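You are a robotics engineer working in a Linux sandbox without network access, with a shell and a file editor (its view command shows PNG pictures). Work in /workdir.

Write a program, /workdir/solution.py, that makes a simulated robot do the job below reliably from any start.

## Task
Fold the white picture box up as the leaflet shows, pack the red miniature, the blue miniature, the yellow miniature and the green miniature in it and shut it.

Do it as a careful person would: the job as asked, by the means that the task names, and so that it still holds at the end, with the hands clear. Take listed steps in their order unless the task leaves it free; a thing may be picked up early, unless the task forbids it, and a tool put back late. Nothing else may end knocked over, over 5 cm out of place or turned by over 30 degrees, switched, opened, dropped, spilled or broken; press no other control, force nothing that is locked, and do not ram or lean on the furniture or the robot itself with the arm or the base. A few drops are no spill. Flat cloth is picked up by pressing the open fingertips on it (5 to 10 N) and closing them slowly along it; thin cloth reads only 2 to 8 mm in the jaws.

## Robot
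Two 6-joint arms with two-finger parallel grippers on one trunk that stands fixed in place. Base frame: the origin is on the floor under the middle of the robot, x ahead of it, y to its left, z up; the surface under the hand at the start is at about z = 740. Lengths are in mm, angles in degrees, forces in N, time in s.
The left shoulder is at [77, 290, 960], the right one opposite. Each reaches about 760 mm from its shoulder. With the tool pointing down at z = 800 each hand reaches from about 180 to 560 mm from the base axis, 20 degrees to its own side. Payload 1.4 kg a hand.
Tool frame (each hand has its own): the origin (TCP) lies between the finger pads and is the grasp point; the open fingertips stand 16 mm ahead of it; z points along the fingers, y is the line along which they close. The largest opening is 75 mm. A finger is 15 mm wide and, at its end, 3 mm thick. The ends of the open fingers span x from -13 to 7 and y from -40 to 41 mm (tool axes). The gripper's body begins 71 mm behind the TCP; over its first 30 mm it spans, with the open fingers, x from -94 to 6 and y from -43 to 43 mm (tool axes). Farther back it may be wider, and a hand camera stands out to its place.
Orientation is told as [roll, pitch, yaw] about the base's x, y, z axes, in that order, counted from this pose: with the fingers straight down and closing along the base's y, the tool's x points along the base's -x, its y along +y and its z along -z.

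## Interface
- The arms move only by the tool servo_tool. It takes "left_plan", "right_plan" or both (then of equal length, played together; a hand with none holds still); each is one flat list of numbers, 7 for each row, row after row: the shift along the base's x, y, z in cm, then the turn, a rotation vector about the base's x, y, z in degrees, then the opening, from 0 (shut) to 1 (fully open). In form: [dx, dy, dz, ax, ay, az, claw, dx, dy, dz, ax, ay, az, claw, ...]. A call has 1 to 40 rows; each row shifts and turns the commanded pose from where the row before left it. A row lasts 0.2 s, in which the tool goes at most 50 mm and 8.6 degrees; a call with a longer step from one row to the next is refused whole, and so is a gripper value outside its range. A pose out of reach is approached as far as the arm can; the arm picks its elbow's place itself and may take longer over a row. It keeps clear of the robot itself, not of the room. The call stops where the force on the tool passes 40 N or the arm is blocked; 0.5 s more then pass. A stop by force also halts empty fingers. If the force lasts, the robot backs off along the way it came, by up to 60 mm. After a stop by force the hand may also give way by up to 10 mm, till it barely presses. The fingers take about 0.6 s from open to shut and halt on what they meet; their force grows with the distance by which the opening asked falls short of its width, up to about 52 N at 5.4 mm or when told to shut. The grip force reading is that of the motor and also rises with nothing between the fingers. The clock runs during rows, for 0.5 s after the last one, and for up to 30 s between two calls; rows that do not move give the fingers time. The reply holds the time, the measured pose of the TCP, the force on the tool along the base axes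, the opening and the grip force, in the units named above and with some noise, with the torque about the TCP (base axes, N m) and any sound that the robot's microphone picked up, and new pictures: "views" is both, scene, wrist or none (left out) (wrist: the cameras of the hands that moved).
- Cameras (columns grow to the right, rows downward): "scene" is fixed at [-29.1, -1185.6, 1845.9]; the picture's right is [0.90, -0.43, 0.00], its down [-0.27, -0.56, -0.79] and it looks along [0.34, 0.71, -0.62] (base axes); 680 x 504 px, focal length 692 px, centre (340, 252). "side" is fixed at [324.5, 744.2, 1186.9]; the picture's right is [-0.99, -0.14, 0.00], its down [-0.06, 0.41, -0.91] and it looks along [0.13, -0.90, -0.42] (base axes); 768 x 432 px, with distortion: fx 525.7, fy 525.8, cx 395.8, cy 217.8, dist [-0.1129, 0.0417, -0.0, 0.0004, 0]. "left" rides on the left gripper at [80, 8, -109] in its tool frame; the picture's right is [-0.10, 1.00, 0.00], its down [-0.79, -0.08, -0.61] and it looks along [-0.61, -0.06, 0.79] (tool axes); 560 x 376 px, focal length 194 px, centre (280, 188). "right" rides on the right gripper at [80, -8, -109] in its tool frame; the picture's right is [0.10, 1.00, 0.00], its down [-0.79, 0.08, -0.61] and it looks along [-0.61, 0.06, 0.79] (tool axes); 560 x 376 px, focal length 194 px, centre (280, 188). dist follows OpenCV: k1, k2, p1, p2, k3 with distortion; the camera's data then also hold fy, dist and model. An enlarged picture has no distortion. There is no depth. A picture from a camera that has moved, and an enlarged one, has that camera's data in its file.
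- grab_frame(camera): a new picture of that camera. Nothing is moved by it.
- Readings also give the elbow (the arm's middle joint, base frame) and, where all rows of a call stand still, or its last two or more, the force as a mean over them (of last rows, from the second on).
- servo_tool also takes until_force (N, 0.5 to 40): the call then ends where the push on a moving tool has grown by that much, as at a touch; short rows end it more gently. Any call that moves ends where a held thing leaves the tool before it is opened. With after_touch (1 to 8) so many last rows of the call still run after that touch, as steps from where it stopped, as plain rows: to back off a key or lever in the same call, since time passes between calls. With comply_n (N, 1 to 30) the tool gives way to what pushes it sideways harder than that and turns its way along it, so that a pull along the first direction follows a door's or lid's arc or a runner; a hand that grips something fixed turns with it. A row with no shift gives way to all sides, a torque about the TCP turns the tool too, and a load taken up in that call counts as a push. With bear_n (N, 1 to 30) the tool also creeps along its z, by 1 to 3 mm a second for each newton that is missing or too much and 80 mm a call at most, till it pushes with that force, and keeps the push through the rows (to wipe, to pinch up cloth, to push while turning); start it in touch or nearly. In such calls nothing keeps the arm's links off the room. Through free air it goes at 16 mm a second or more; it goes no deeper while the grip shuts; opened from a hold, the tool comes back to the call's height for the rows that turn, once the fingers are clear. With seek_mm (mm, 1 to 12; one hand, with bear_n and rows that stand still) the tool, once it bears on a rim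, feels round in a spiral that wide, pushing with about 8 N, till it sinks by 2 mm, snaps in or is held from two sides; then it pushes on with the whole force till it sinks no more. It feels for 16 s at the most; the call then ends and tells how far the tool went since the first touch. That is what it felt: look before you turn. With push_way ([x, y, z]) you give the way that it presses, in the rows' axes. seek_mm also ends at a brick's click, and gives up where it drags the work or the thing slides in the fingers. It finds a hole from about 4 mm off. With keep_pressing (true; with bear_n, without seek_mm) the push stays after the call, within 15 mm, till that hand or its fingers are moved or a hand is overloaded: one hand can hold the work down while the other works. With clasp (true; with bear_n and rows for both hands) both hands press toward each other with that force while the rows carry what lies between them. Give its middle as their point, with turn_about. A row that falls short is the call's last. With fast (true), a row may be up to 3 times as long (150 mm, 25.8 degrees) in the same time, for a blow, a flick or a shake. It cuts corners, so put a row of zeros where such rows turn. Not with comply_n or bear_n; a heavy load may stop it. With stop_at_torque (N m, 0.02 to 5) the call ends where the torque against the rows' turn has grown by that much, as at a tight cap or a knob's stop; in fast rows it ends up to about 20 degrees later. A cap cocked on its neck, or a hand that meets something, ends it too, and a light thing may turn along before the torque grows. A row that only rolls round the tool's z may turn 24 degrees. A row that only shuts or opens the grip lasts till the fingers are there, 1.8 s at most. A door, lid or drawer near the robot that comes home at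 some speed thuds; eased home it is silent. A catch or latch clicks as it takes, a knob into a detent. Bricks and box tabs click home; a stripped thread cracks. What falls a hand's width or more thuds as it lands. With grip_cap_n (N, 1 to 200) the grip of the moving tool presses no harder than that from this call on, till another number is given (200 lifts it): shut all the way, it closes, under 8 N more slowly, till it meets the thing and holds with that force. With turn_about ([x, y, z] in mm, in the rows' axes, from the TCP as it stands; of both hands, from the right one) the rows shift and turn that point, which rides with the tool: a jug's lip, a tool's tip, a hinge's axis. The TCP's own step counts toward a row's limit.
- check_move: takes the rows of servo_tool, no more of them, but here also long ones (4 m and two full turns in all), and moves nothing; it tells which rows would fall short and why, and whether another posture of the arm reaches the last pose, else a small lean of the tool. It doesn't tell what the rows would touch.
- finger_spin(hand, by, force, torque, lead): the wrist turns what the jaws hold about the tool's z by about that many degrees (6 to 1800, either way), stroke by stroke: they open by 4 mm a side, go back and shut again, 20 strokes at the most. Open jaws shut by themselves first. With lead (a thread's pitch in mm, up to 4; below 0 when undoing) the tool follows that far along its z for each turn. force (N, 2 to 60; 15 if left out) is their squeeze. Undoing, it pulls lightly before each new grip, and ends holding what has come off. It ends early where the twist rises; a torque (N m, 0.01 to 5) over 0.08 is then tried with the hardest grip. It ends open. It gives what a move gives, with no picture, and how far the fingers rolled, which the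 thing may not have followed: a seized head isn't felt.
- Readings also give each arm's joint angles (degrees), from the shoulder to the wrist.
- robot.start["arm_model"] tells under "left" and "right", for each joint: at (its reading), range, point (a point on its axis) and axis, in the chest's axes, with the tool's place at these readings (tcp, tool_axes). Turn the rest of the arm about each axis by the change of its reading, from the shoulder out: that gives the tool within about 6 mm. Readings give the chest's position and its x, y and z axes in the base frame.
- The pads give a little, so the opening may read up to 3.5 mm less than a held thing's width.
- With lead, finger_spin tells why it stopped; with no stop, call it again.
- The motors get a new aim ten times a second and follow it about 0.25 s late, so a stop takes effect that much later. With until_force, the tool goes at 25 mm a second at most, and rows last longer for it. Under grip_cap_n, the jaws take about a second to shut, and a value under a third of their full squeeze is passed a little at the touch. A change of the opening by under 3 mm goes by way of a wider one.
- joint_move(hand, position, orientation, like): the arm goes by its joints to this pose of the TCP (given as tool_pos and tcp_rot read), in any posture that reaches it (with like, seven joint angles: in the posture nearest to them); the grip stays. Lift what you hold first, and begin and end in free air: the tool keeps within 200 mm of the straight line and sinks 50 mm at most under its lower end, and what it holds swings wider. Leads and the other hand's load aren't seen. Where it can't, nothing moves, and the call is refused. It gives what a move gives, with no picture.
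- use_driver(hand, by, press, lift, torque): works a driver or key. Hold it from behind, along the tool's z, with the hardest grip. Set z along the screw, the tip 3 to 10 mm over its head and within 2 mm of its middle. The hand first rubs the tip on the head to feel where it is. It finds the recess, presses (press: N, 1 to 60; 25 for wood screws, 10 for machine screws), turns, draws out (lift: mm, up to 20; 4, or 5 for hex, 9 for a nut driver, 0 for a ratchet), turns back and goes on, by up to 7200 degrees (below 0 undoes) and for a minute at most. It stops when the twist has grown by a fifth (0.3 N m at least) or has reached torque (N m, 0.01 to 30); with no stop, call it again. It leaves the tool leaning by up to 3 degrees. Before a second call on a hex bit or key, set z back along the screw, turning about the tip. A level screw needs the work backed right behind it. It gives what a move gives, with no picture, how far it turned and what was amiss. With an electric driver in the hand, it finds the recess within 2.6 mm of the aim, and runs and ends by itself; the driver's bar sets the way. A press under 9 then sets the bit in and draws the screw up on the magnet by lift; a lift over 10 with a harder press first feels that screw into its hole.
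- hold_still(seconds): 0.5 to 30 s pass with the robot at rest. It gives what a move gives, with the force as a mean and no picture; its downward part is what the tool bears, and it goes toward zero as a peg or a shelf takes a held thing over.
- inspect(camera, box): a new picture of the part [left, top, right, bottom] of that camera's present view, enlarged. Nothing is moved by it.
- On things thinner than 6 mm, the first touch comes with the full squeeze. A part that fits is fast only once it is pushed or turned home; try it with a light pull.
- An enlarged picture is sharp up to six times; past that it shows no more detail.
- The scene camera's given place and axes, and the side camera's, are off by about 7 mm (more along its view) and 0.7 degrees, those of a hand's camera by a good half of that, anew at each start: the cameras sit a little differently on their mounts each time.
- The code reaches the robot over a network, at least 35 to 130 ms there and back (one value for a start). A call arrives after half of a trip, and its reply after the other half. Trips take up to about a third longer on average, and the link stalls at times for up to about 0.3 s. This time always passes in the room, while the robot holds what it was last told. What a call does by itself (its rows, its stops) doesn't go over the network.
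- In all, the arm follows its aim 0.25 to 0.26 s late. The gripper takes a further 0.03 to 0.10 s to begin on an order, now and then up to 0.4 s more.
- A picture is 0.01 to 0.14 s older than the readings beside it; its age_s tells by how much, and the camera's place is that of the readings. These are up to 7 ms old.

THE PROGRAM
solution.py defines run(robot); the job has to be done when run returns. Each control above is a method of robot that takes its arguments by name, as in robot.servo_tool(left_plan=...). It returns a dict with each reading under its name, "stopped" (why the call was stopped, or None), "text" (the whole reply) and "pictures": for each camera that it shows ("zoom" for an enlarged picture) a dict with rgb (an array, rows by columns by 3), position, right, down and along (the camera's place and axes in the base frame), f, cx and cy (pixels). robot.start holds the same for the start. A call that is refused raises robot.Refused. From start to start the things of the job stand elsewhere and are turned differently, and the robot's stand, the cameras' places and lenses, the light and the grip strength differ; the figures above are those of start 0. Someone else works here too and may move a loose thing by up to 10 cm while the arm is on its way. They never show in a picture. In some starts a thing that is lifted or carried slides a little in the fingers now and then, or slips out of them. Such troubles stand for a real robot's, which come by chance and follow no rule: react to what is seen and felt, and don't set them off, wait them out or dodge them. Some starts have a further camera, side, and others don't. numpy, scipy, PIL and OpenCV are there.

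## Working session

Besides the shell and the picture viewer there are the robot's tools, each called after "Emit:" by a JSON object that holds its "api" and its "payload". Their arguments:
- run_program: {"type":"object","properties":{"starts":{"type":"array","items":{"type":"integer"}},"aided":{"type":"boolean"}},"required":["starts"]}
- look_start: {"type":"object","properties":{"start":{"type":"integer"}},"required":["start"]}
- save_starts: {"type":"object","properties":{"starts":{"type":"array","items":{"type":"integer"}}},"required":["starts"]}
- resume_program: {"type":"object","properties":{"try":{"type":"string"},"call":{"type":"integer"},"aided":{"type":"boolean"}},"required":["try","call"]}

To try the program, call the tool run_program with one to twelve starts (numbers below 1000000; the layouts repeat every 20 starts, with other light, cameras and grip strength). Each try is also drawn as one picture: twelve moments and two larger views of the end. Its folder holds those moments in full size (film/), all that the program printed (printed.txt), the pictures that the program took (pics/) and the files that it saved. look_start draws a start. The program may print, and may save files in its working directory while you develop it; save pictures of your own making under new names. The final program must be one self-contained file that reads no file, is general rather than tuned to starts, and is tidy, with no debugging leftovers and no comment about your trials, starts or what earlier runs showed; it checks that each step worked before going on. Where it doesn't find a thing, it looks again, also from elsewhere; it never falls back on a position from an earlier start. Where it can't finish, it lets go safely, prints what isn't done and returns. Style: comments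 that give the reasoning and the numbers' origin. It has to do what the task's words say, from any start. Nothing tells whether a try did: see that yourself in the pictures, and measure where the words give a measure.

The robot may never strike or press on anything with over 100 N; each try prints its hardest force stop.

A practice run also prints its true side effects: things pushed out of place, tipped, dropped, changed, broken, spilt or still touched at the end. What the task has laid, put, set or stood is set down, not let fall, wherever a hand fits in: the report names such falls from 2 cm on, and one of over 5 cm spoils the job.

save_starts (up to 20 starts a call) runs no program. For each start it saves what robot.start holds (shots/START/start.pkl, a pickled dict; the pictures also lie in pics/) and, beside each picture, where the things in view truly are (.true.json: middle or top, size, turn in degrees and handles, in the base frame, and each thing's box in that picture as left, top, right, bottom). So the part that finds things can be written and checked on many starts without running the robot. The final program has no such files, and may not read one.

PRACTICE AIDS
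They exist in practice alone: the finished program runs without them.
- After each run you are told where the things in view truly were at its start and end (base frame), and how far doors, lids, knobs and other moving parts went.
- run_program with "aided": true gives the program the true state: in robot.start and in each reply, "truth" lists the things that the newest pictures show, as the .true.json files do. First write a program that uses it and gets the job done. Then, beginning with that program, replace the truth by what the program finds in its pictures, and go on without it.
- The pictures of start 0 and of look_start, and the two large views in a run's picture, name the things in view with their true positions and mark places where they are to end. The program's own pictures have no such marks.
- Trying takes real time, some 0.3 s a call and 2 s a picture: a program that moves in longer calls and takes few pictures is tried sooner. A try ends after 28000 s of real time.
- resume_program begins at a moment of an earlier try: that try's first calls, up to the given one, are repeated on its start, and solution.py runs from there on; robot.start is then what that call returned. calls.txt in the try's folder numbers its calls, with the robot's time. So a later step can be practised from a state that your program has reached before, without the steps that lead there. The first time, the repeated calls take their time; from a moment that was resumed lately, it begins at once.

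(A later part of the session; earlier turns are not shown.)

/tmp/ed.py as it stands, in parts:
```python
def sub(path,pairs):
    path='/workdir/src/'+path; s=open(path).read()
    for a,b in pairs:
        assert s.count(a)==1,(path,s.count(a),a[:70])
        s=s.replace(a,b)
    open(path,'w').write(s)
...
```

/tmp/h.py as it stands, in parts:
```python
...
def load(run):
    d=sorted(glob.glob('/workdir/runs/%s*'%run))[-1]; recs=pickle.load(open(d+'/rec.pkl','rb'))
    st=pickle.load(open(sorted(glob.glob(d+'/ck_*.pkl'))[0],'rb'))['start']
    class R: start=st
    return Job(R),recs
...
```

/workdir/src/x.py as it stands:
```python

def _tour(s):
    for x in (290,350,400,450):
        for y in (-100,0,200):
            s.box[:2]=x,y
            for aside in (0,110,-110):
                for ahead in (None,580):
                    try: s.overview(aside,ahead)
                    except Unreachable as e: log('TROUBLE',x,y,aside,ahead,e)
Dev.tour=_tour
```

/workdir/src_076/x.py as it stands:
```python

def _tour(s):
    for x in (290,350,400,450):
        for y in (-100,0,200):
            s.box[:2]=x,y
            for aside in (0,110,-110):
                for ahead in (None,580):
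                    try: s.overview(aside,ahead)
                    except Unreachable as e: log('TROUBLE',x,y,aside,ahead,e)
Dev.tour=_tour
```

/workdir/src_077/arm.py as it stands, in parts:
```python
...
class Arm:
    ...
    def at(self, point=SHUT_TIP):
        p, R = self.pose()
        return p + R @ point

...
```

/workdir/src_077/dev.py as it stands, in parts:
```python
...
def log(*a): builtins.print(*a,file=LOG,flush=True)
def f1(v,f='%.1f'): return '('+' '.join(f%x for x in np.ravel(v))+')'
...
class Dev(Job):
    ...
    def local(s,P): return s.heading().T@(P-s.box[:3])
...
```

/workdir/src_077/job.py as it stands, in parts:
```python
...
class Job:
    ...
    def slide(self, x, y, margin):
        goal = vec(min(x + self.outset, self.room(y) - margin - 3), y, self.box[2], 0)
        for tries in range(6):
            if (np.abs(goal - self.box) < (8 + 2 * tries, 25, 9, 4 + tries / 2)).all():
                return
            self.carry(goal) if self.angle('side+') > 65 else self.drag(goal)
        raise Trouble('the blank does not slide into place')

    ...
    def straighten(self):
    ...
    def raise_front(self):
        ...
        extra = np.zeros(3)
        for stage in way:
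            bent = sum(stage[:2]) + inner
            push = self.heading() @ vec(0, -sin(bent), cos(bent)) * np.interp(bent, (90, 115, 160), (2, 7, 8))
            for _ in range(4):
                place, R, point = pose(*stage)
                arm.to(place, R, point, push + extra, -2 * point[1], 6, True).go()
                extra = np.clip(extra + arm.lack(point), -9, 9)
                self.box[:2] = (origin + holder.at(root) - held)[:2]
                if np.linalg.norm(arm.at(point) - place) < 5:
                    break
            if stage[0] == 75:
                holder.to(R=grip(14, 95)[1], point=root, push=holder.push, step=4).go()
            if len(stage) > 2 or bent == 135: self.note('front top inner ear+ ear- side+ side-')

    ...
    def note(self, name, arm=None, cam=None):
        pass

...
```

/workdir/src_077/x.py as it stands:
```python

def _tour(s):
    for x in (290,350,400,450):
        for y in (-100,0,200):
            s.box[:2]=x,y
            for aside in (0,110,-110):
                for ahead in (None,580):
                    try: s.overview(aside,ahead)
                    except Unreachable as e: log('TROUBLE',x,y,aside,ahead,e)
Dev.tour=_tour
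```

View /tmp/a.png

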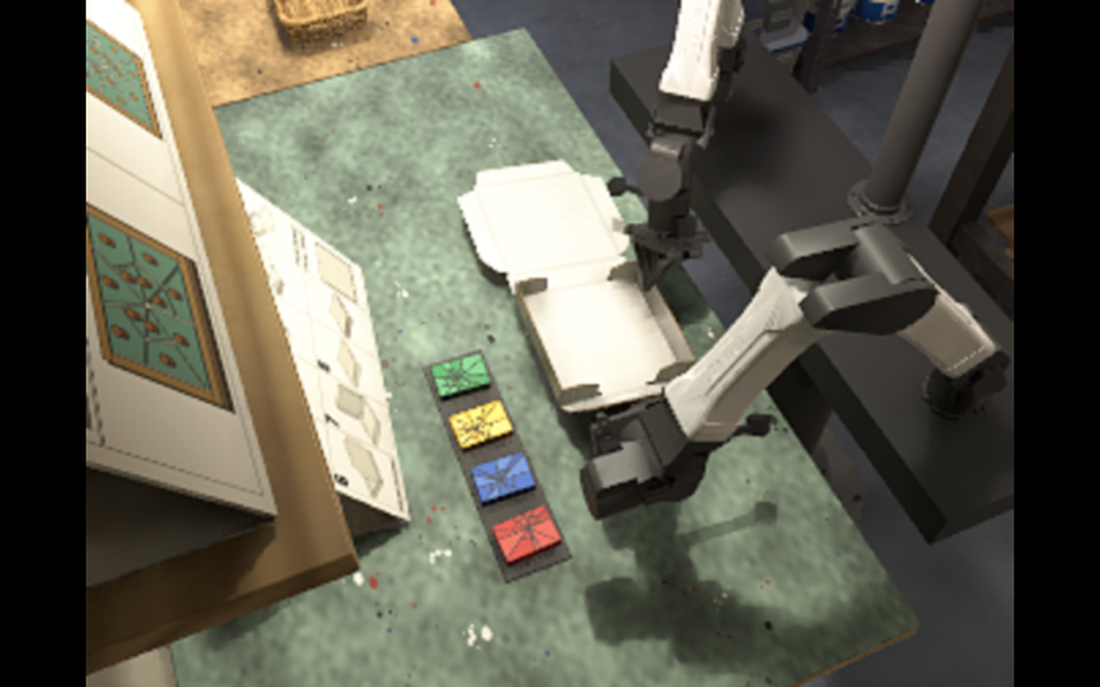

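```bash
cd /workdir && for r in 075 076 077; do for d in runs/${r}_start*; do awk -v n=${d##*start} '/== fold_front/{on=1} /== raise_lid/{on=0} on&&/heard/{c=c" "$NF NF} on&&/o[89]\.[0-9] g[0-9][0-9]/{print n,c,$0; c=""}' $d/log.txt | head -1 | sed 's/ear.*side-=[0-9]*//' ; done; done; python3 - <<'E'
exec(open('/tmp/ed.py').read())
sub('job.py',[("""                self.box[:2] = (origin + holder.at(root) - held)[:2]
""","""                self.box[:2] = (origin + holder.at(root) - held)[:2]
                self.note('front top inner ear+ ear- side+ side-'); log(stage, f1(self.local(arm.at(point))), f1(extra), f1(self.box))
""")])
E
cat >> src/x.py <<'E'
def only_raise(s):
    s.slide(362, 0, 2); s.straighten(); s.raise_front()
Dev.only_raise=only_raise
E
./mk 66 077 fold_front only_raise | head -3
```

```text
42  click5     front=90 top=81 inner=100  o9.0 g24 e (1 2 -2) F (-4 2 12)
44      front=90 top=76 inner=104  o8.7 g30 e (-0 1 -10) F (-4 3 6)
47      front=90 top=76 inner=104  o8.8 g30 e (6 -7 -3) F (-3 2 10)
48      front=90 top=79 inner=102  o9.1 g21 e (2 -6 -4) F (-3 2 10)
50  click5     front=90 top=80 inner=100  o8.7 g24 e (4 -5 -5) F (-2 1 9)
53  click5     front=90 top=80 inner=101  o8.8 g29 e (5 -5 -1) F (-3 1 12)
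54  click5     front=90 top=80 inner=101  o9.0 g26 e (-0 -4 -2) F (-4 2 10)
55      front=91 top=60 inner=120  o8.7 g22 e (-0 -4 -3) F (-4 2 10)
57      front=91 top=60 inner=119  o8.8 g19 e (3 2 -11) F (-2 2 7)
58      front=91 top=60 inner=120  o8.7 g25 e (1 -3 -10) F (-4 2 7)
59      front=91 top=60 inner=120  o8.5 g21 e (1 -6 -2) F (-2 1 10)
61      front=91 top=60 inner=119  o8.6 g23 e (1 -3 -10) F (-4 2 7)
62      front=91 top=60 inner=119  o8.7 g24 e (6 -4 -7) F (-3 2 10)
63      front=91 top=60 inner=120  o8.6 g23 e (-1 -2 -11) F (-3 2 7)
69  click5     front=90 top=79 inner=101  o9.0 g21 e (2 -9 -5) F (-2 1 10)
72      front=90 top=77 inner=104  o8.7 g29 e (2 4 -10) F (-5 3 5)
75      front=90 top=78 inner=102  o8.7 g25 e (1 -8 -4) F (-4 1 9)
76  click5     front=90 top=80 inner=101  o8.8 g27 e (0 -4 -9) F (-4 2 8)
77      front=90 top=79 inner=102  o8.9 g24 e (3 -1 -7) F (-4 3 6)
78  click5     front=90 top=81 inner=100  o8.7 g28 e (3 -9 -4) F (-3 2 10)
79      front=90 top=78 inner=102  o8.7 g25 e (3 -8 -4) F (-3 0 11)
80  click5     front=90 top=78 inner=102  o9.0 g26 e (3 -4 -1) F (-3 2 12)
81  click5     front=90 top=80 inner=101  o8.9 g25 e (2 -9 -3) F (-3 2 10)
82  click5     front=90 top=80 inner=101  o9.0 g21 e (4 -4 -5) F (-4 1 9)
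83      front=90 top=70 inner=110  o8.9 g28 e (0 -8 3) F (-4 2 12)
resume try 077_start66 call 291
dry ok
(90, 60) (-2.4 80.6 52.1) (-0.3 3.6 5.8) (409.8 23.8 740.5 -0.5)
```

Emit:
{"api": "resume_program", "payload": {"try": "077_start66", "call": 291, "aided": true}}

```text
start 66: the program ran to its end; ended at 593 s after 59 calls; force stops 1, the hardest at 40 N; side effects: flat box inner is still touched; flat box right side is still touched; picture: runs/078_start66/film.png
truly, at the start (base frame, mm): white picture box middle [389.0, -27.0, 741.0], turned 176.0 degrees; red miniature middle [576.0, 225.0, 754.0], turned -88.0 degrees; white picture box inside top [389.0, -28.0, 743.0], turned 176.0 degrees; blue miniature middle [575.0, 143.0, 754.0], turned -93.0 degrees; yellow miniature middle [573.0, 61.0, 754.0], turned -90.0 degrees; green miniature middle [572.0, -21.0, 754.0], turned -94.0 degrees; white picture box right back ear middle [271.0, -135.0, 741.0], turned to 0.0 degrees (shut 90.0, open 0.0); white picture box right front ear middle [286.0, 98.0, 741.0], turned to 0.0 degrees (shut 90.0, open 0.0); white picture box back wall middle [382.0, -143.0, 741.0], turned to -0.0 degrees (shut 90.0, open 0.0); white picture box right side middle [278.0, -20.0, 741.0], turned to 0.0 degrees (shut 90.0, open 0.0); white picture box inner wall middle [399.0, 135.0, 741.0], turned to 0.0 degrees (shut 90.0, open 0.0); white picture box wall top middle [398.0, 112.0, 741.0], turned to 0.0 degrees (shut 90.0, open 0.0); white picture box front wall middle [396.0, 89.0, 741.0], turned to -0.0 degrees (shut 90.0, open 0.0); white picture box right lid wing middle [273.0, -250.0, 741.0], turned to 0.0 degrees (shut 90.0, open 0.0);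 white picture box lid middle [375.0, -253.0, 741.0], turned to 0.0 degrees (shut 90.0, open 0.0); white picture box left back ear middle [492.0, -149.0, 741.0], turned to 0.0 degrees (shut 90.0, open 0.0)
truly, at the end (base frame, mm): white picture box middle [378.0, -8.0, 741.0], turned 177.0 degrees; red miniature middle [576.0, 225.0, 754.0], turned -88.0 degrees; white picture box inside top [378.0, -10.0, 743.0], turned 177.0 degrees; blue miniature middle [575.0, 143.0, 754.0], turned -93.0 degrees; yellow miniature middle [573.0, 61.0, 754.0], turned -90.0 degrees; green miniature middle [572.0, -21.0, 754.0], turned -94.0 degrees; white picture box inner wall middle [382.0, 64.0, 791.0], turned to 9.3 degrees (shut 90.0, open 0.0); white picture box wall top middle [383.0, 85.0, 782.0], turned to 58.1 degrees (shut 90.0, open 0.0); white picture box right back ear middle [305.0, -97.0, 760.0], turned to 92.5 degrees (shut 90.0, open 0.0); white picture box front wall middle [383.0, 88.0, 761.0], turned to 90.7 degrees (shut 90.0, open 0.0); white picture box right side middle [288.0, -4.0, 761.0], turned to 92.5 degrees (shut 90.0, open 0.0); white picture box left front ear middle [452.0, 79.0, 763.0], turned to 94.9 degrees (shut 90.0, open 0.0); white picture box right front ear middle [317.0, 88.0, 760.0], turned to 90.9 degrees (shut 90.0, open 0.0); white picture box back wall middle [372.0, -124.0, 743.0], turned to 4.7 degrees (shut 90.0, open 0.0); white picture box left side middle [472.0, -13.0, 761.0], turned to 84.6 degrees (shut 90.0, open 0.0); white picture box left back ear middle [444.0, -106.0, 763.0], turned to 87.9 degrees (shut 90.0, open 0.0)
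truly, parts that move: white picture box right back ear turns from 90 (shut) to 0 (open) degrees: 0 at the start, -4.3 to 154.9 on the way, 92.5 at the end; white picture box right front ear turns from 90 (shut) to 0 (open) degrees: 0 at the start, -1.8 to 152.2 on the way, 90.9 at the end; white picture box back wall turns from 90 (shut) to 0 (open) degrees: -0 at the start, -0.2 to 20.2 on the way, 4.7 at the end; white picture box right side turns from 90 (shut) to 0 (open) degrees: 0 at the start, 0 to 135.2 on the way, 92.5 at the end; white picture box inner wall turns from 90 (shut) to 0 (open) degrees: 0 at the start, 0 to 12.1 on the way, 9.3 at the end; white picture box wall top turns from 90 (shut) to 0 (open) degrees: 0 at the start, -0.3 to 58.1 on the way, 58.1 at the end; white picture box front wall turns from 90 (shut) to 0 (open) degrees: -0 at the start, -0.9 to 90.8 on the way, 90.7 at the end; white picture box right lid wing turns from 90 (shut) to 0 (open) degrees: 0 at the start, 0 to 10.7 on the way, 1.2 at the end
```

```bash
cd /workdir; W=170 ./lg 66 | head -50
```

```text
== only_raise #291 11:46:26 t=522
v000 #294 l 0.87 (369 -0 -1) ear+=88 side+=82 heel+=88 ear-=91 side-=76 
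 side+=92 o2.2 g59 e (-8 4 -5) F (5 -2 7)
v002 #303 lr 0.87 (364 2 -1) heel-=93 
v003 #308 r 0.88 (362 2 -1) front=5 
 front=9 top=4 inner=4 ear+=88 ear-=91 side+=84? side-=79 o0.0 g45 e (3 4 0) F (-1 2 -5)
(15, np.float64(-0.3726093025934911)) (2.9 170.3 17.7) (-0.3 -1.2 -0.5) (362.1 1.2 740.0 -1.0)
 front=16 top=9 inner=8 ear+=88 ear-=91 side+=84? side-=81 o0.0 g45 e (3 4 1) F (4 6 -3)
(30, np.float64(-0.3726093025934911)) (2.6 163.3 35.9) (-0.5 -2.7 -1.3) (362.3 1.2 740.0 -1.0)
 front=16 top=10 inner=8 ear+=88 ear-=91 side+=84? side-=80 o0.0 g45 e (2 3 1) F (1 5 -0)
(30, np.float64(-0.3726093025934911)) (2.0 162.3 35.8) (-0.7 -3.9 -2.0) (362.4 1.2 740.0 -1.0)
 front=32 top=8 inner=6 ear+=88 ear-=91 side+=84? side-=82 o0.0 g45 e (-1 -2 -1) F (4 4 -4)
(45, np.float64(-0.3726093025934911)) (-1.1 146.2 47.8) (-0.6 -3.1 -1.5) (362.5 1.2 740.0 -1.0)
 front=39 top=5 inner=2 ear+=88 ear-=91 side+=84? side-=92 o0.0 g45 e (-3 -1 -3) F (5 5 -4)
(60, np.float64(-0.3726093025934911)) (-3.2 132.3 57.3) (-0.2 -2.5 -0.7) (362.8 1.2 740.0 -1.0)
 front=56 top=4 inner=2 ear+=88 ear-=91 side+=84 side-=92 o0.0 g45 e (0 1 -3) F (4 4 -3)
(75, np.float64(-0.3726093025934911)) (-0.5 117.9 63.7) (-0.3 -2.6 -0.0) (363.2 1.5 740.0 -1.0)
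 front=84 top=4 inner=3 ear+=89 ear-=91 side+=84 side-=92 o0.0 g46 e (0 -2 -2) F (0 2 -2)
(90, np.float64(-0.3726093025934911)) (-3.6 98.5 68.0) (-0.4 -1.7 0.7) (367.1 0.5 740.0 -1.0)
 front=91 top=10 inner=8 ear+=91 ear-=91 side+=84 side-=92 o0.0 g46 e (-3 -6 3) F (-3 5 -2)
(90, 15) (-3.6 85.0 72.5) (0.1 -0.2 0.7) (367.4 0.4 740.0 -1.0)
 front=91 top=9 inner=7 ear+=91 ear-=91 side+=84 side-=92 o0.0 g46 e (-3 -5 4) F (-3 2 -2)
(90, 15) (-2.9 85.9 73.4) (0.6 0.9 0.3) (367.6 0.4 740.0 -1.0)
 front=91 top=9 inner=7 ear+=91 ear-=91 side+=84 side-=92 o0.0 g46 e (-3 -5 4) F (-3 2 -1)
(90, 15) (-2.8 86.3 73.3) (1.0 1.9 -0.1) (367.9 0.3 740.0 -1.0)
 front=91 top=9 inner=7 ear+=91 ear-=91 side+=84 side-=92 o0.0 g45 e (-2 -4 3) F (-3 2 0)
(90, 15) (-2.3 87.6 73.0) (1.4 2.5 -0.6) (368.0 0.3 740.0 -1.0)
 front=91 top=13 inner=10 ear+=91 ear-=91 side+=84 side-=92 o0.0 g45 e (2 -0 1) F (-0 4 3)
(90, 30) (2.3 84.1 68.1) (1.2 2.4 -0.8) (368.2 0.2 740.0 -1.0)
 front=91 top=22 inner=12 ear+=92 ear-=91 side+=84 side-=92 o0.0 g46 e (3 1 1) F (-6 6 6)
(90, 45) (2.5 79.0 64.5) (0.9 2.0 -1.3) (368.4 0.2 740.0 -1.0)
 front=91 top=55 inner=12 ear+=94 ear-=91 side+=84 side-=92 o0.0 g45 e (2 -4 -5) F (-5 4 5)
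(90, 60) (2.1 68.0 52.5) (0.6 2.8 0.4) (368.6 0.2 740.0 -1.0)
 front=91 top=55 inner=11 ear+=94 ear-=91 side+=84 side-=92 o0.0 g45 e (2 -4 -4) F (-5 4 3)
(90, 60) (1.7 68.4 53.3) (0.4 3.5 1.8) (368.7 0.2 740.0 -1.0)
 front=91 top=54 inner=10 ear+=94 ear-=91 side+=84 side-=92 o0.0 g46 e (2 -3 -3) F (-0 2 4)
(90, 60) (1.8 69.3 54.4) (0.1 4.0 2.8) (368.9 0.3 740.0 -1.0)
 front=90 top=48 inner=7 ear+=92 ear-=91 side+=84 side-=92 o0.0 g45 e (1 6 1) F (-4 5 5)
(90, np.float64(68.27737200286933)) (0.6 76.4 55.1) (-0.1 3.1 2.4) (369.1 0.3 740.0 -1.0)
 front=90 top=48 inner=7 ear+=92 ear-=91 side+=84 side-=92 o0.0 g46 e (1 6 1) F (-1 4 5)
(90, np.float64(68.27737200286933)) (0.5 76.2 54.7) (-0.4 2.2 2.0) (369.3 0.3 740.0 -1.0)
 front=91 top=49 inner=7 ear+=93 ear-=91 side+=84 side-=92 o0.0 g46 e (0 4 -0) F (-6 6 5)
(90, np.float64(68.27737200286933)) (0.1 74.7 53.7) (-0.6 1.6 2.0) (369.5 0.3 740.0 -1.0)
 front=91 top=58 inner=9 ear+=95 ear-=91 side+=85 side-=92 o18.1 g0 e (0 1 -2) F (4 -2 4)
(90, np.float64(68.27737200286933), 18) (-0.1 71.5 51.4) (-0.7 1.5 2.7) (369.7 0.3 740.0 -1.0)
 front=91 top=58 inner=9 ear+=95 ear-=91 side+=85 side-=92 o18.1 g0 e (0 1 -2) F (4 -2 4)
== end #350 11:48:51
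```

```bash
cd /workdir; D=$(ls -d runs/077_start76); awk '/== pack/{on=1} /== shut/{on=0} on' $D/log.txt | cut -c1-220; echo; awk '/== fold_front/{on=1} /== raise_lid/{on=0} on' runs/077_start79/log.txt | cut -c1-150
```

```text
== pack #424 11:09:56 t=841
v077 #427 lr 0.87 (447 -3 0)   ERR flap-6
v079 #432 lr 0.87 (451 -5 0) off(-7 0 0) wing+=89 back=29 
 r(2 1 1) r(2 2 4) g(-2 -6 2) g- b(6 -1 -5) b(5 2 0) y(-4 0 -3) y(2 1 1)  PICK left 33 (630 54)
v080 #435 l 0.86 (450 -4 0)   
 r(1 2 1)v081 #440 l 0.80 (450 -4 1)   
 r(5 2 0) in hand (-4 -1 2)
     o49.1 g46 e (-2 -0 0) F (-1 -1 5)
  >> 443 left hand OOR: row 1 (row 1: the arm can't take that pose from this posture; short by 0.0 mm and 3.0 degrees)
     in box (34 -32 3) 0
  PICK right 39 (625 -26)
v082 #448 r 0.09/0.12/0.21 (391 -6 69) off(-25 -184 56) lid=10 back=17 ERR lid+5 back+11
TROUBLE #448 Trouble('the box is not to be seen') ['pack', 'stow', 'pick', 'look']
v084 #454 lr 0.39/0.47/0.53 (401 185 9) off(-13 1 -0)  ERR back+7 lid+5
  >> 456 row 8 (left hand): the force on the tool passed its limit at 40 N (the readings are from after the stop)
v085 #458 l 0.76 (399 190 9)  back=21 ERR back+6
v087 #462 lr 0.82 (448 -5 -1)   
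v089 #467 lr 0.85 (453 -5 0) off(-6 -0 0)  
 r(1 1 -1) r(1 -1 2) g(-4 -8 5) g(-3 -1 2) b- b- y(-7 0 -5) y(3 1 -1)v091 #471 lr 0.86 (453 -4 0)   
 b(5 -2 -2) b(4 2 0)  PICK right 39 (625 -26)
v092 #474 r 0.84 (452 -3 -0)   
 b(1 -0 -1)v093 #479 r 0.87 (452 -4 -0)   
 b(3 -1 -1) in hand (-3 -0 2)
     o49.1 g45 e (-1 -0 -1) F (-1 -1 5)
     in box (34 -34 3) 4
  PICK right 27 (617 -110)
v094 #486 r 0.92 (451 -3 -0)   
 y(0 0 0)v095 #491 r 0.85 (452 -4 0)   
 y(0 0 2) in hand (-2 1 1)
     o48.9 g35 e (-1 2 1) F (-2 -1 7)
     in box (-40 -34 3) 4
  PICK right 18 (604 -194)
v096 #498 r 0.84 (452 -4 0)   
 g(8 -11 91)TROUBLE #498 Trouble('a miniature is out of reach') ['pack', 'stow', 'pick', 'reach_for']
v098 #502 lr 0.84 (453 -3 0)   
v100 #506 lr 0.85 (453 -4 0)   
 r(1 1 -1) r(-0 -2 2) g(-4 -5 4) g(-2 -0 2) b(7 -2 -1) b(6 1 -3) y(2 -1 0) y(1 -0 1)  PICK right 18 (605 -192)
v101 #509 r 0.84 (452 -3 0)   
 g(-0 -1 3)v102 #514 r 0.84 (449 -1 -2)  back=25 
 g(1 1 2) in hand (-2 1 1)
     o49.4 g45 e (-1 1 1) F (1 -0 6)
     in box (-41 28 3) 1
v104 #522 lr 0.84 (449 -2 -2)   

== fold_front #258 10:57:56 t=473
v048 #261 l 0.89 (377 2 1)   
v049 #267 l 0.90 (361 1 -0)   
v050 #270 l 0.91 (362 1 -0)   
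    side+=92 o2.3 g60 e (-9 5 -4) F (6 -2 9)
v052 #279 lr 0.89 (354 5 0)   
  >> 283 right hand OOR: row 10 (row 10: the arm would meet the robot's body; short by 14.0 mm and 3.0 degrees)
v053 #284 r 0.91 (353 3 -0)  front=5 
    front=91 top=61 inner=9 ear+=94 ear-=90 side+=85 side-=92 o17.5 g0 e (1 2 -3) F (4 -2 4)
    front=90 top=71 inner=21 ear+=94 ear-=90 side+=86 side-=92 o17.5 g0 e (1 5 -3) F (2 -2 18)
    front=88 top=76 inner=17 ear+=92 ear-=90 side+=87 side-=92 o17.5 g0 e (1 6 -3) F (1 -2 19)
    front=82 top=75 inner=16 ear+=89 ear-=88 side+=87 side-=84 o43.3 g0 e (1 -1 -5) F (2 -2 3)
    front=83 top=77 inner=18 ear+=89 ear-=92 side+=87 side-=85 o33.8 g0 e (1 0 -4) F (-4 2 5)
    front=86 top=94 inner=25 ear+=89 ear-=92 side+=89 side-=91 o31.5 g2 e (1 0 -6) F (-2 2 10)
    front=87 top=93 inner=36 ear+=90 ear-=91 side+=89 side-=91 o26.6 g1 e (0 -1 -2) F (-3 2 9)
  >> 321 row 5 (left hand): the held thing left the tool
  >> 322 row 6 (left hand): the held thing left the tool
    front=90 top=78 inner=102 ear+=90 ear-=90 side+=88 side-=88 o8.7 g25 e (3 -8 -4) F (-3 0 11)
v054 #336 l 0.92 (356 -4 -1)  top=78 inner=101 front=89 side-=88 side+=88 
  >> 337 heard: click, click
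    front=90 top=90 inner=89 side+=89 o0.0 g46 e (-1 -1 -7) F (0 0 25)
```

```bash
cd /workdir && D=runs/077_start76; sed -n 439,449p $D/calls.txt | tr '\n' ' '; echo; cat runs/07[567]_start*/log.txt | grep OOR | sed 's/^ *>> [0-9]* //; s/row [0-9]*/row N/g; s/[0-9.]* mm and [0-9.]* deg.*//' | sort | uniq -c; for d in runs/07[567]_start*; do grep "can't take\|OOR" $d/log.txt | grep -v "would meet" | while read a n rest; do echo "$d $n $(sed -n "$((n-1)),${n}p" $d/calls.txt | tr '\n' ' ') $rest" | cut -c1-230; done; done
```

```text
439 871.0 s servo_tool 440 871.1 s grab_frame 441 872.9 s servo_tool 442 875.1 s servo_tool 443 876.5 s servo_tool 444 876.6 s inspect 445 880.2 s servo_tool 446 884.7 s servo_tool 447 884.8 s grab_frame 448 889.6 s grab_frame 449 892.5 s servo_tool 
      1 left hand OOR: row N (row N: the arm can't take that pose from this posture; short by 
     11 left hand OOR: row N (row N: the arm would meet the other arm; short by 
      3 left hand OOR: row N (row N: the arm would meet the robot's body; short by 
      1 right hand OOR: row N (row N: the arm would meet the other arm; short by 
     46 right hand OOR: row N (row N: the arm would meet the robot's body; short by 
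runs/077_start76 443 442 875.1 s servo_tool 443 876.5 s servo_tool  left hand OOR: row 1 (row 1: the arm can't take that pose from this posture; short by 0.0 mm and 3.0 degrees)
```

```bash
cd /workdir && cat > /tmp/mv.py <<'E'
import pickle,glob,sys,numpy as np
for r in sys.argv[1:]:
  for d in sorted(glob.glob('runs/%s_start*'%r)):
    try: rec=pickle.load(open(d+'/rec.pkl','rb'))
    except Exception as e: print(d,'norec'); continue
    last={}; out=[]
    for i,e in enumerate(rec):
        for k,t in e['things'].items():
            if ('miniature' in k) or (k=='' and i<7):
                p=np.array(t['centre'])
                if k in last and np.linalg.norm(p-last[k])>6 and (k=='' or (p[2]<760 and last[k][2]<760)) : out.append('%s v%d %s'%(k[:3] or 'box',e['n'],np.round(p-last[k]).astype(int)))
                last[k]=p
    print(d[5:],len(rec),'; '.join(out)[:200])
E
python3 /tmp/mv.py 075 076 077
```

```text
075_start40 26 box v10 [-73 -53   1]
075_start41 18 box v10 [ 35 -57   1]
075_start42 69 box v10 [-14 -50   0]; red v90 [-20 -78   0]; blu v90 [-20 -78   0]; yel v90 [-20 -78   0]; gre v90 [-21 -78   0]
075_start43 73 box v10 [ 4 58  1]
075_start44 69 box v10 [ 20 -12   1]; red v91 [-41  -1   0]; blu v91 [-41   0   0]; yel v91 [-42   0   0]; gre v91 [-42  -1   0]; red v95 [  7 141   0]; blu v95 [  6 136   0]; yel v95 [  3 145   0]; gre v95 [  1 138
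075_start45 43 box v10 [43 -2  1]
075_start46 58 box v10 [-41  22   1]
075_start47 66 box v10 [50 26  1]; blu v84 [ 0 -9  0]; red v87 [-14 -14   0]; blu v87 [-14 -15   0]; yel v87 [-15 -14   0]; gre v87 [-15 -15   0]; yel v91 [0 7 0]
075_start48 60 box v10 [ 19 -65   1]; blu v78 [-1 -7  0]
075_start49 99 box v10 [ 47 -15   1]; gre v14 [27 -8  0]; blu v20 [9 1 0]
075_start50 71 box v10 [  9 -34   1]; red v92 [ 0 68  0]; blu v92 [ 0 67  0]; yel v92 [ 0 68  0]; gre v92 [ 0 67  0]; yel v96 [-3  6  0]
075_start51 58 box v10 [ -7 -61   1]
076_start52 139 box v10 [-4  5  1]
076_start53 85 box v10 [  19 -141    1]; red v107 [ 1 65  0]; blu v107 [ 1 66  0]; yel v107 [ 1 65  0]; gre v107 [ 0 64  0]
076_start54 65 box v10 [ 11 106   1]; red v78 [ 0 -7  0]; blu v80 [ 1 -7  0]; red v83 [ 2 22  0]; blu v83 [ 1 20  0]; yel v83 [ 0 22  0]; gre v83 [ 0 20  0]
076_start55 57 box v10 [ -34 -187    1]
076_start56 59 box v10 [-78 -15   1]
076_start57 62 box v10 [-37 -80   1]
076_start58 57 box v10 [  10 -151    1]
076_start59 54 box v10 [ 33 -18   1]
076_start60 21 box v10 [-111  -65    1]
076_start61 67 box v10 [ 20 -29   1]
076_start62 70 box v10 [-14 -45   0]
076_start63 73 
077_start66 68 box v10 [-39  22   1]
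077_start69 62 box v10 [ 29 -11   1]; red v77 [ 0 -9  0]; red v83 [-2  6  0]; yel v83 [-3  6  0]
077_start72 67 box v10 [ 9 -6  1]; blu v83 [-1 -6  0]; red v86 [-25  27   0]; blu v86 [-25  26   0]; yel v86 [-26  27   0]; gre v86 [-25  26   0]
077_start75 74 box v10 [ -33 -188    1]; red v98 [-28 -25   0]; blu v98 [-28 -25   0]; yel v98 [-28 -25   0]; gre v98 [-28 -25   0]
077_start76 81 box v10 [-79 -39   1]; red v85 [ 4 16  0]; red v86 [  52 -203    0]; red v106 [-70   5   0]; blu v106 [-67   4   0]; yel v106 [-68   1   0]; gre v106 [-70   1   0]
077_start77 66 box v10 [-37 -80   1]; blu v82 [-1 -9  0]; red v85 [-30  19   0]; blu v85 [-29  18   0]; yel v85 [-30  19   0]; gre v85 [-30  18   0]
077_start78 74 box v10 [   8 -145    1]; red v97 [ 4 73  0]; blu v97 [ 4 73  0]; yel v97 [ 5 73  0]; gre v97 [ 5 72  0]
077_start79 70 box v10 [ 22 -16   1]
077_start80 66 box v10 [-46 -55   1]; red v84 [-88  -4   0]; blu v84 [-89  -5   0]; yel v84 [-89  -4   0]; gre v84 [-89  -4   0]; yel v88 [-4  5  0]
077_start81 74 box v10 [ 39 -63   1]; blu v95 [ 0 -8  0]
077_start82 64 box v10 [-21 -77   1]; red v81 [-19 -83   0]; blu v81 [-19 -83   0]; yel v81 [-19 -83   0]; gre v81 [-20 -82   0]; red v85 [-4  6  0]; blu v85 [-4  5  0]; yel v85 [-4  6  0]; gre v85 [-4  5  0]
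077_start83 64 box v10 [-11  56   1]
```

```bash
cd /workdir && python3 - <<'E'
import glob,re
for d in sorted(glob.glob('runs/07[567]_start*')):
    L=open(d+'/log.txt').read(); C=[l.split()[-1] for l in open(d+'/calls.txt')]
    seg=L.split('== fold_front')[-1].split('== raise_lid')[0] if '== fold_front' in L else ''
    m=re.search(r'>> (\d+) heard: ([a-z, ]+)\n(?:  >>.*\n)*.*top=(\d+) inner.* o[89]',seg)
    if m:
        n=int(m[1]); k=C[n:].index('inspect'); print(d[5:],m[2],m[3],'rock',(0,-12,-6,12,6,'pinch')[min(k,5)])
E
```

```text
075_start42 click, click 81 rock 6
075_start50 click, click 80 rock 6
076_start53 click, click 80 rock 12
076_start54 click, click 80 rock 12
077_start69 click, click 79 rock 12
077_start76 click, click 80 rock 12
077_start78 click, click 81 rock 6
077_start80 click, click 78 rock 12
077_start81 click, click 80 rock 12
077_start82 click, click 80 rock 12
```

```bash
cd /workdir && cat src/eye.py src/box.py
```

```text
FINGER_OUTLINE = vec((-18, 37.5, 0), (-6, 37.5, 15), (6, 37.5, 14), (6, 40, 13), (6, 42, -2))
GOOD, POOR = 0.72, 0.5
LOCAL = vec(0.12, 0.2, 0.25, 0.25, 0.25, 0.2)


def hand_parts(opening):
    parts = []
    for side in (1, -1):
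        y = opening / 2
        parts.append(vec((6, y, 16), (-6, y, 16), (6, y + 3, 16), (-6, y + 3, 16), (6, y + 9, -15), (-30, y + 9, -15),
                         (6, y, -15), (-30, y, -15)) * vec(1, side, 1))
        parts.append(vec((6, y + 9, -15), (-30, y + 9, -15), (6, y, -15), (-30, y, -15), (6, y + 30, -60),
                         (-95, y + 30, -62), (6, y, -62), (-95, y, -62)) * vec(1, side, 1))
    wide = max(45, opening / 2 + 32)
    parts.append(np.array([(x, y, z) for x in (8, -95) for y in (wide, -wide) for z in (-58, -100)], float))
    return parts


def tube(a, b, radius):
    return np.array([end + radius * d for end in (a, b) for d in np.vstack([np.eye(3), -np.eye(3)]) * 1.3])


def dark_shift(views, outline):
    spots, outs = [], []
    for a, b in zip(outline, outline[1:]):
        n = int(np.linalg.norm(b - a)) + 1
        spots += [a + (b - a) * (i + 0.5) / n for i in range(n)]
        outs += [vec((b - a)[1], (a - b)[0]) / np.linalg.norm(b - a)] * n
    shifts = np.stack(np.meshgrid(*[np.arange(-12, 12.1, 0.2)] * 2), -1).reshape(-1, 2)
    score = 0
    for view in views:
        outside, inside = (view.sample(view.smooth[..., 1], shifts[:, None] + spots + way * np.array(outs))
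                           for way in (1, -1))
        score += np.sqrt(np.maximum(outside - inside, 0)).sum(1)
    return shifts[np.argmax(score)]


class Tracker:
    def __init__(self, rig):
        self.rig = rig
        hand = [1.2, 1.2, 1.2, 2.5, 2.5, 2.5] + [0.3] * 12 + [*LOCAL] + [4.0] * 3 + [0.4] * 3
        self.P = np.diag(vec(18, 18, 3, 7, *[0.2] * 15, *hand, *hand) ** 2)
        self.x = np.zeros(len(self.P))
        self.box, self.angles = self.x[:4], self.x[4:19]
        self.first, self.seen_at, self.mount = {}, {}, {}
        for k, arm in enumerate((rig.left, rig.right)):
            self.first[arm] = 19 + 30 * k
            self.seen_at[arm] = arm.q
            p, R = arm.reading()
            view = View(rig.reply['pictures'][arm.name])
            self.mount[arm] = R.T @ (view.eye - p), R.T @ view.R
            arm.error = lambda q, arm=arm: self.basis(arm, q) @ self.x[self.first[arm]:self.first[arm] + 24]

    def kinship(self, arm, q):
        return np.exp(-np.linalg.norm(q - self.seen_at[arm]) / 40)

    def basis(self, arm, q):
        a = np.radians(2 * q)
        return np.hstack([np.eye(6), np.diag(np.sin(a)), np.diag(np.cos(a)), np.eye(6) * self.kinship(arm, q)])

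    def camera_in_tool(self, arm):
        off = self.x[self.first[arm] + 24:self.first[arm] + 30]
        return self.mount[arm][0] + off[:3], turn(off[3:]) @ self.mount[arm][1]

    def aim(self, view, arm, q):
        p, R, axes, points = arm.chain.frames(arm.true(q))
        eye, Rc = self.camera_in_tool(arm)
        view.eye, view.R = p + R @ eye, R @ Rc
        moves = np.zeros((6, len(self.x)))
        k = self.first[arm]
        moves[:, k:k + 24] = np.vstack([np.radians(np.cross(axes, view.eye - points).T), axes.T]) @ self.basis(arm, q)
        moves[:3, k + 24:k + 27] = moves[3:, k + 27:k + 30] = R
        return moves

    def cover(self, view, arm):
        for other in self.first:
            p, R, _, joints = other.chain.frames(other.true(other.joints()))
            parts = [part @ R.T + p for part in hand_parts(other.opening())]
            if other is not arm:
                parts += [tube(p + R @ vec(-45, 0, -100), joints[4], 35), tube(joints[4], joints[3], 35),
                          tube(joints[3], joints[2], 35), tube(p + R @ vec(0, 0, -120), p + R @ vec(90, 0, -115), 20)]
            for part in parts:
                part = part[(part - view.eye) @ view.R[:, 2] > 5]
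                if len(part) > 2:
                    uv = np.clip(view.project(part), -5000, 5000).astype(np.int32)
                    cv2.fillConvexPoly(view.free, cv2.convexHull(uv), 0)
        view.free = cv2.erode(view.free, np.ones((9, 9), np.uint8))

    def forget(self, index, sd, value=None):
        self.P[index, :] = self.P[:, index] = 0
        self.P[index, index] = sd ** 2
        if value is not None:
            self.x[index] = value

    def expect(self, sd, **angles):
        for name, value in angles.items():
            self.forget(4 + BLANK.names.index(name), sd, value)

    def relocate(self, x, y, yaw):
        for index, sd, value in ((0, 18, x), (1, 18, y), (3, 7, yaw)):
            self.forget(index, sd, value)

    def loosen(self, mm, degrees):
        self.P[[0, 1, 3], [0, 1, 3]] += vec(mm, mm, degrees) ** 2
        hinges = 4 + np.flatnonzero(self.doubts() < 2)
        self.P[hinges, hinges] += 0.7 ** 2

    def frames(self):
        return BLANK.frames(self.box, self.angles)

    def take(self, arm, view):
        q = arm.joints()
        local = np.arange(18, 24) + self.first[arm]
        keep = 0.9 * self.kinship(arm, q)
        self.x[local] *= keep
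        self.P[local, :] *= keep
        self.P[:, local] *= keep
        self.P[local, local] += (1 - keep ** 2) * LOCAL ** 2
        self.seen_at[arm] = q
        self.aim(view, arm, q)
        self.cover(view, arm)
        return view, arm, q

    def doubts(self):
        return np.sqrt(np.diag(self.P)[4:19])

    def equations(self, shot, R, t, sigma, panels):
        view = shot[0]
        camera = self.aim(*shot)
        keep, points, slope, miss, trust, size = view.edges(R, t, sigma, panels)
        J = -np.c_[slope, np.radians(np.cross(points - view.eye, slope))] @ camera
        J[:, :3] = slope
        J[:, 3] = np.radians(np.cross(points - t[0], slope)[:, 2])
        axes, pivots = np.einsum('kij,kj->ki', R, BLANK.axis), np.einsum('kij,kj->ki', R, BLANK.pivot) + t
        lever = np.cross(points[:, None] - pivots, slope[:, None])
        J[:, 4:19] = np.radians((lever * axes).sum(2)) * BLANK.moves[BLANK.owner[keep]]
        return J, miss, trust * size

    def anneal(self, shots, before, prior, widest, panels=None):
        for sigma in [s for s in (14, 10, 7, 5, 3.5, 2.5, 1.7, 1.2, 0.8) if s <= widest for _ in range(2)]:
            R, t = self.frames()
            J, miss, trust = (np.concatenate(v) for v in zip(*[self.equations(s, R, t, sigma, panels) for s in shots]))
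            weighted = J.T * trust / (1.5 * sigma) ** 2
            H = weighted @ J + prior
            self.x += np.linalg.solve(H, weighted @ miss - prior @ (self.x - before))
        for shot in shots:
            self.aim(*shot)
        return np.linalg.inv(H)

    def support(self, shots, angles, panels=None):
        R, t = BLANK.frames(self.box, angles)
        trust, size = np.hstack([view.edges(R, t, 1.7, panels)[4:] for view, _, _ in shots])
        return ((trust - 0.35) * size).sum(), ((trust > 0.4).sum() + 8) / (len(trust) + 18)

    def scan(self, shots, unsure, widely):
        beam = [(0.0, self.angles.copy())]
        for i, doubt in zip(np.flatnonzero(unsure), self.doubts()[unsure]):
            later = unsure & BLANK.moves[:, i] & (np.arange(len(unsure)) > i)
            panels = BLANK.moves[:, i] & ~BLANK.moves[:, later].any(1)
            out = np.cross(UP, BLANK.axis[i])[:2]
            reach = np.abs((BLANK.spot[panels[BLANK.owner]] - BLANK.pivot[i, :2]) @ out).max()
            span = 120 if widely and doubt > 9 else 3 * doubt
            offs = np.arange(-span, span, np.degrees(2.5 / max(reach, 20)))
            tries = []
            for score, angles in beam:
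                for off in offs[np.abs(angles[i] + offs - 45) < 80]:
                    bent = angles.copy()
                    bent[i] += off
                    support = self.support(shots, bent, panels)[0]
                    if abs(off) <= 3 * doubt or support > 10:
                        tries.append((score + support - min((off / doubt) ** 2, 6), bent))
            beam = sorted(tries, key=lambda entry: -entry[0])[:8 if later.any() else 1]
        self.angles[:] = beam[0][1]

    def fit(self, shots):
        before, prior = self.x.copy(), np.linalg.inv(self.P)
        unsure = self.doubts() > 4
        loose = BLANK.moves[:, unsure].any(1)
        strays = before + np.random.default_rng(0).normal(size=(6, len(before))) @ np.linalg.cholesky(self.P).T
        fits = []
        for self.x[:], widest in [(before, 7), (before, 14), *((x, 7) for x in strays)]:
            P = self.anneal(shots, before, prior, widest, ~loose)
            score, share = self.support(shots, self.angles, ~loose)
            fits.append((score - (self.x - before) @ prior @ (self.x - before) / 2, share, self.x.copy(), P))
            _, share, x, P = max(fits, key=lambda fit: fit[0])
            if len(fits) > 1 and share > GOOD:
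                break
        self.x[:] = x
        for widely in (False, True)[:int(unsure.any()) + int(self.doubts().max() > 9)]:
            self.x[:] = x
            self.scan(shots, unsure, widely)
            centre = np.where(np.isin(np.arange(len(x)), 4 + np.flatnonzero(unsure)), self.x, before)
            P = self.anneal(shots, centre, prior, 2.5)
            if min(self.support(shots, self.angles, BLANK.moves[:, i])[1] for i in np.flatnonzero(unsure)) > POOR + 0.1:
                break
        return *self.support(shots, self.angles), self.x.copy(), P

    def see_fingers(self, arm, views):
        view = copy.copy(views[0])
        k = self.first[arm] + 24
        for side in (1, -1):
            outline = FINGER_OUTLINE * vec(1, side, 1)
            view.eye, view.R = self.camera_in_tool(arm)
            apex, guess = outline[2], view.project(outline[2])
            miss = dark_shift(views, view.project(outline)[::side])
            slope = np.array([view.project(apex + d) - guess for d in np.eye(3)]).T
            J = np.zeros((2, len(self.x)))
            J[:, k:k + 6] = -np.c_[slope, np.radians(np.cross(apex - view.eye, slope))]
            gain = self.P @ J.T @ np.linalg.inv(J @ self.P @ J.T + 0.3 ** 2 * np.eye(2))
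            self.x += gain @ miss
            self.P -= gain @ J @ self.P


TABLE = 740.0
CARD = 2.8


def mirrored(half):
    return half + [(-x, y) for x, y in half[::-1]]


def flipped(outline, side):
    return [(side * x, y) for x, y in outline]


def blank_panels():
    panels = [('base', None, (0, 0), (0, 1), mirrored([(91.5, -96.5), (91.5, 96.5)])),
              ('front', 'base', (0, 96.5), (0, 1), mirrored([(92.5, 96.5), (92.5, 135.7)])),
              ('top', 'front', (0, 135.7), (0, 1), mirrored([(88.3, 135.7), (88.3, 142.6)])),
              ('inner', 'top', (0, 142.6), (0, 1),
               mirrored([(88.3, 142.6), (85.5, 179), (67.5, 179), (65.5, 182), (34.5, 182), (32.5, 179)])),
              ('back', 'base', (0, -96.5), (0, -1), mirrored([(91.5, -135.5), (91.5, -96.5)])),
              ('lid', 'back', (0, -135.5), (0, -1), mirrored([(87.5, -318.4), (87.5, -135.5)])),
              ('flap', 'lid', (0, -318.4), (0, -1), mirrored([(70.5, -351), (82, -318.4)]))]
    for side, mark in ((1, '+'), (-1, '-')):
        panels += [
            ('side' + mark, 'base', (side * 91.5, 0), (side, 0),
             flipped([(91.5, -93.5), (130.5, -93.5), (130.5, 93.5), (91.5, 93.5)], side)),
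            ('ear' + mark, 'side' + mark, (0, 93.5), (0, 1),
             flipped([(94.5, 93.5), (128.5, 93.5), (128.5, 123.5), (118.5, 143.5), (94.5, 143.5)], side)),
            ('heel' + mark, 'side' + mark, (0, -93.5), (0, -1),
             flipped([(94.5, -93.5), (128.5, -93.5), (128.5, -120), (118.5, -140), (94.5, -140)], side)),
            ('wing' + mark, 'lid', (side * 87.5, 0), (side, 0),
             flipped([(87.5, -142), (95, -144.2), (103, -150.8), (111, -161.5), (118, -176), (118, -302),
                      (87.5, -313)], side))]
    return panels


class Blank:
    def __init__(self):
        panels = blank_panels()
        self.names = [p[0] for p in panels]
        self.parent = [self.names.index(p[1]) if p[1] else -1 for p in panels]
        self.pivot = np.array([[*p[2], CARD / 2] for p in panels])
        self.axis = np.array([[p[3][1], -p[3][0], 0] for p in panels], float)
        self.outline = []
        for p in panels:
            o = np.array(p[4], float)
            self.outline.append(o if cv2.contourArea(o.astype(np.float32), True) > 0 else o[::-1])
        self.moves = np.eye(len(panels), dtype=bool)
        for i, parent in enumerate(self.parent):
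            if parent >= 0:
                self.moves[i] |= self.moves[parent]
        self.moves[:, 0] = False
        rims = [(i, o) for i, o in enumerate(self.outline)]
        rims += [(0, vec((x - 18, 87.7), (x - 18, 92.3), (x + 18, 92.3), (x + 18, 87.7))) for x in (-50, 50)]
        owner, spot, along = [], [], []
        for i, o in rims:
            for a, b in zip(o, np.roll(o, -1, 0)):
                n = max(1, round(np.linalg.norm(b - a) / 4))
                way = (b - a) / np.linalg.norm(b - a)
                for s in (np.arange(n) + 0.5) / n:
                    beyond = a + (b - a) * s + vec(way[1], -way[0]) * 1.2
                    if not any(self.covers(k, beyond[None])[0] for k in range(len(panels)) if k != i):
                        owner.append(i), spot.append(a + (b - a) * s), along.append([*way, 0])
        self.cut = len(owner)
        self.hinge = []
        for i, o in list(enumerate(self.outline))[1:]:
            axis = self.axis[i, :2]
            run = o @ axis
            root = run[np.argsort((o - self.pivot[i, :2]) @ (-axis[1], axis[0]))[:2]]
            for s in np.arange(root.min() + 3, root.max(), 6):
                owner.append(self.parent[i]), spot.append(self.pivot[i, :2] + axis * s), along.append([*axis, 0])
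                self.hinge.append(i)
        self.owner, self.spot, self.along = np.array(owner), np.array(spot), np.array(along)
        self.dots = []
        for i, o in enumerate(self.outline):
            low, high = o.min(0) + 0.1, o.max(0) - 0.1
            x, y = np.meshgrid(*[np.linspace(a, b, int((b - a) / 18) + 2) for a, b in zip(low, high)])
            dots = np.c_[x.ravel(), y.ravel(), np.full(x.size, CARD / 2)]
            self.dots.append(dots[self.covers(i, dots[:, :2])])

    def covers(self, i, xy):
        a = self.outline[i]
        b = np.roll(a, -1, 0)
        x, y = xy[:, :1], xy[:, 1:2]
        crosses = (a[:, 1] > y) != (b[:, 1] > y)
        at = a[:, 0] + (y - a[:, 1]) * (b[:, 0] - a[:, 0]) / (b[:, 1] - a[:, 1] + 1e-9)
        return (crosses & (x < at)).sum(1) % 2 == 1

    def frames(self, pose, angles):
        R, t = np.empty((len(self.names), 3, 3)), np.empty((len(self.names), 3))
        R[0], t[0] = turn(0, 0, pose[3]), pose[:3]
        for i in range(1, len(self.names)):
            k = self.parent[i]
            R[i] = R[k] @ turn(self.axis[i] * angles[i])
            t[i] = t[k] + (R[k] - R[i]) @ self.pivot[i]
        return R, t

    def corners(self, R, t):
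        return [np.c_[o, np.full(len(o), CARD / 2)] @ R[i].T + t[i] for i, o in enumerate(self.outline)]

    def rim(self, R, t, eye):
        inside = np.einsum('kji,kj->ki', R, eye - t)[:, 2] > CARD / 2
        o, cut = self.owner, np.arange(len(self.owner)) < self.cut
        points = np.einsum('nij,nj->ni', R[o], np.c_[self.spot, np.full(len(o), CARD / 2)]) + t[o]
        along = np.einsum('nij,nj->ni', R[o], self.along)
        band = np.where(cut, (np.cross(along, R[o, :, 2]) * (eye - points)).sum(1), 0)
        face = np.where(inside[o], 1, -1)[:, None]
        points[cut] += (R[o, :, 2] * face)[cut] * CARD / 2
        a, b = R[o[~cut], :, 2], R[self.hinge, :, 2]
        bend = (a * b).sum(1)
        valley = inside[o[~cut]] & inside[self.hinge]
        points[~cut] += (a + b) * np.where(valley, 1 / np.maximum(1 + bend, 0.5), -0.8)[:, None] * CARD / 2
        return points, along * face, band, np.r_[cut[cut], bend < 0.85]

    def hidden(self, R, t, eye, points, owner):
        out = np.zeros(len(points), bool)
        for i in range(len(self.names)):
            a, b = R[i].T @ (eye - t[i]), (points - t[i]) @ R[i]
            s = (CARD / 2 - a[2]) / (b[:, 2] - a[2] + 1e-9)
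            some = (s > 0) & (s < 1) & (owner != i) & ~out
            out[some] = self.covers(i, a[:2] + (b[some, :2] - a[:2]) * s[some, None])
        return out


BLANK = Blank()


class View:
    def __init__(self, picture, tint=(0, 0)):
        self.rgb, self.tint = picture['rgb'], tint
        self.eye = np.array(picture['position'], float)
        self.R = Rotation.from_matrix(np.c_[picture['right'], picture['down'], picture['along']]).as_matrix()
        self.f, self.centre = picture['f'], vec(picture['cx'] - 0.5, picture['cy'] - 0.5)
        self.smooth = cv2.GaussianBlur(self.rgb.astype(np.float32), (0, 0), 0.7)
        self.free = np.ones(self.rgb.shape[:2], np.uint8)

    def project(self, points):
        c = (np.asarray(points) - self.eye) @ self.R
        return c[..., :2] / np.maximum(c[..., 2:], 1e-3) * self.f + self.centre

    def chroma(self):
        level = np.log(self.smooth + 8)
        return level[..., ::2] - level[..., 1:2] - self.tint

    def sample(self, image, uv):
        uv = np.clip(uv, -10, 10000).astype(np.float32)
        return cv2.remap(image, uv[..., 0], uv[..., 1], cv2.INTER_LINEAR, borderMode=cv2.BORDER_REPLICATE)

    def shows(self, uv):
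        h, w = self.free.shape
        ok = (uv > 2).all(1) & (uv[:, 0] < w - 3) & (uv[:, 1] < h - 3)
        ok[ok] = self.free[uv[ok, 1].astype(int), uv[ok, 0].astype(int)] > 0
        return ok

    def edges(self, R, t, sigma, panels=None):
        points, along, band, sharp = BLANK.rim(R, t, self.eye)
        uv = self.project(points)
        cut = np.arange(len(uv)) < BLANK.cut
        keep = np.flatnonzero(self.shows(uv) & sharp & (True if panels is None else panels[BLANK.owner]))
        keep = keep[~BLANK.hidden(R, t, self.eye, points[keep], np.where(cut, BLANK.owner, -1)[keep])]
        if not len(keep):
            return keep, np.zeros((0, 3)), np.zeros((0, 3)), np.zeros(0), np.zeros(0), np.zeros(0)
        points, uv = points[keep], uv[keep]
        run = self.project(points + along[keep]) - uv
        length = np.linalg.norm(run, axis=1)
        out = np.c_[-run[:, 1], run[:, 0]] / length[:, None]
        reach = int(2.5 * sigma + 3) * 2
        steps = np.arange(-reach - 4, reach + 5) / 2
        line = self.sample(self.smooth, uv[:, None] + out[:, None] * steps[:, None])
        fall = line[:, 2:-6] - line[:, 6:-2]
        level = np.maximum(line[:, :-8], line[:, 8:]).mean(2) + 15
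        wide = band[keep] * CARD * self.f / ((points - self.eye) ** 2).sum(1) > 0.8
        drop = np.sqrt((fall ** 2).mean(2))
        flat = cut[keep] & (points[:, 2] < TABLE + 9)
        drop[flat] = fall[flat, :, 0]
        drop[wide] = fall[wide, :, 2]
        peak = (drop >= np.roll(drop, 1, 1)) & (drop > np.roll(drop, -1, 1))
        peak[:, [0, -1]] = False
        bend = np.minimum(np.roll(drop, 1, 1) + np.roll(drop, -1, 1) - 2 * drop, -1e-3)
        place = steps[4:-4] - np.clip((np.roll(drop, -1, 1) - np.roll(drop, 1, 1)) / (2 * bend), -.5, .5) / 2
        strength = np.clip((drop / level - 0.05) / 0.12, 0, 1) * peak
        weight = strength * np.exp(-0.5 * (place / sigma) ** 2)
        total = weight.sum(1)
        miss = (weight * place).sum(1) / (total + 1e-9)
        c = (points - self.eye) @ self.R
        slope = np.c_[out, -(out * c[:, :2]).sum(1) / c[:, 2]] * (self.f / c[:, 2:]) @ self.R.T
        return keep, points, slope, miss, total / (total + 0.3), np.minimum(1, length * 2)
```

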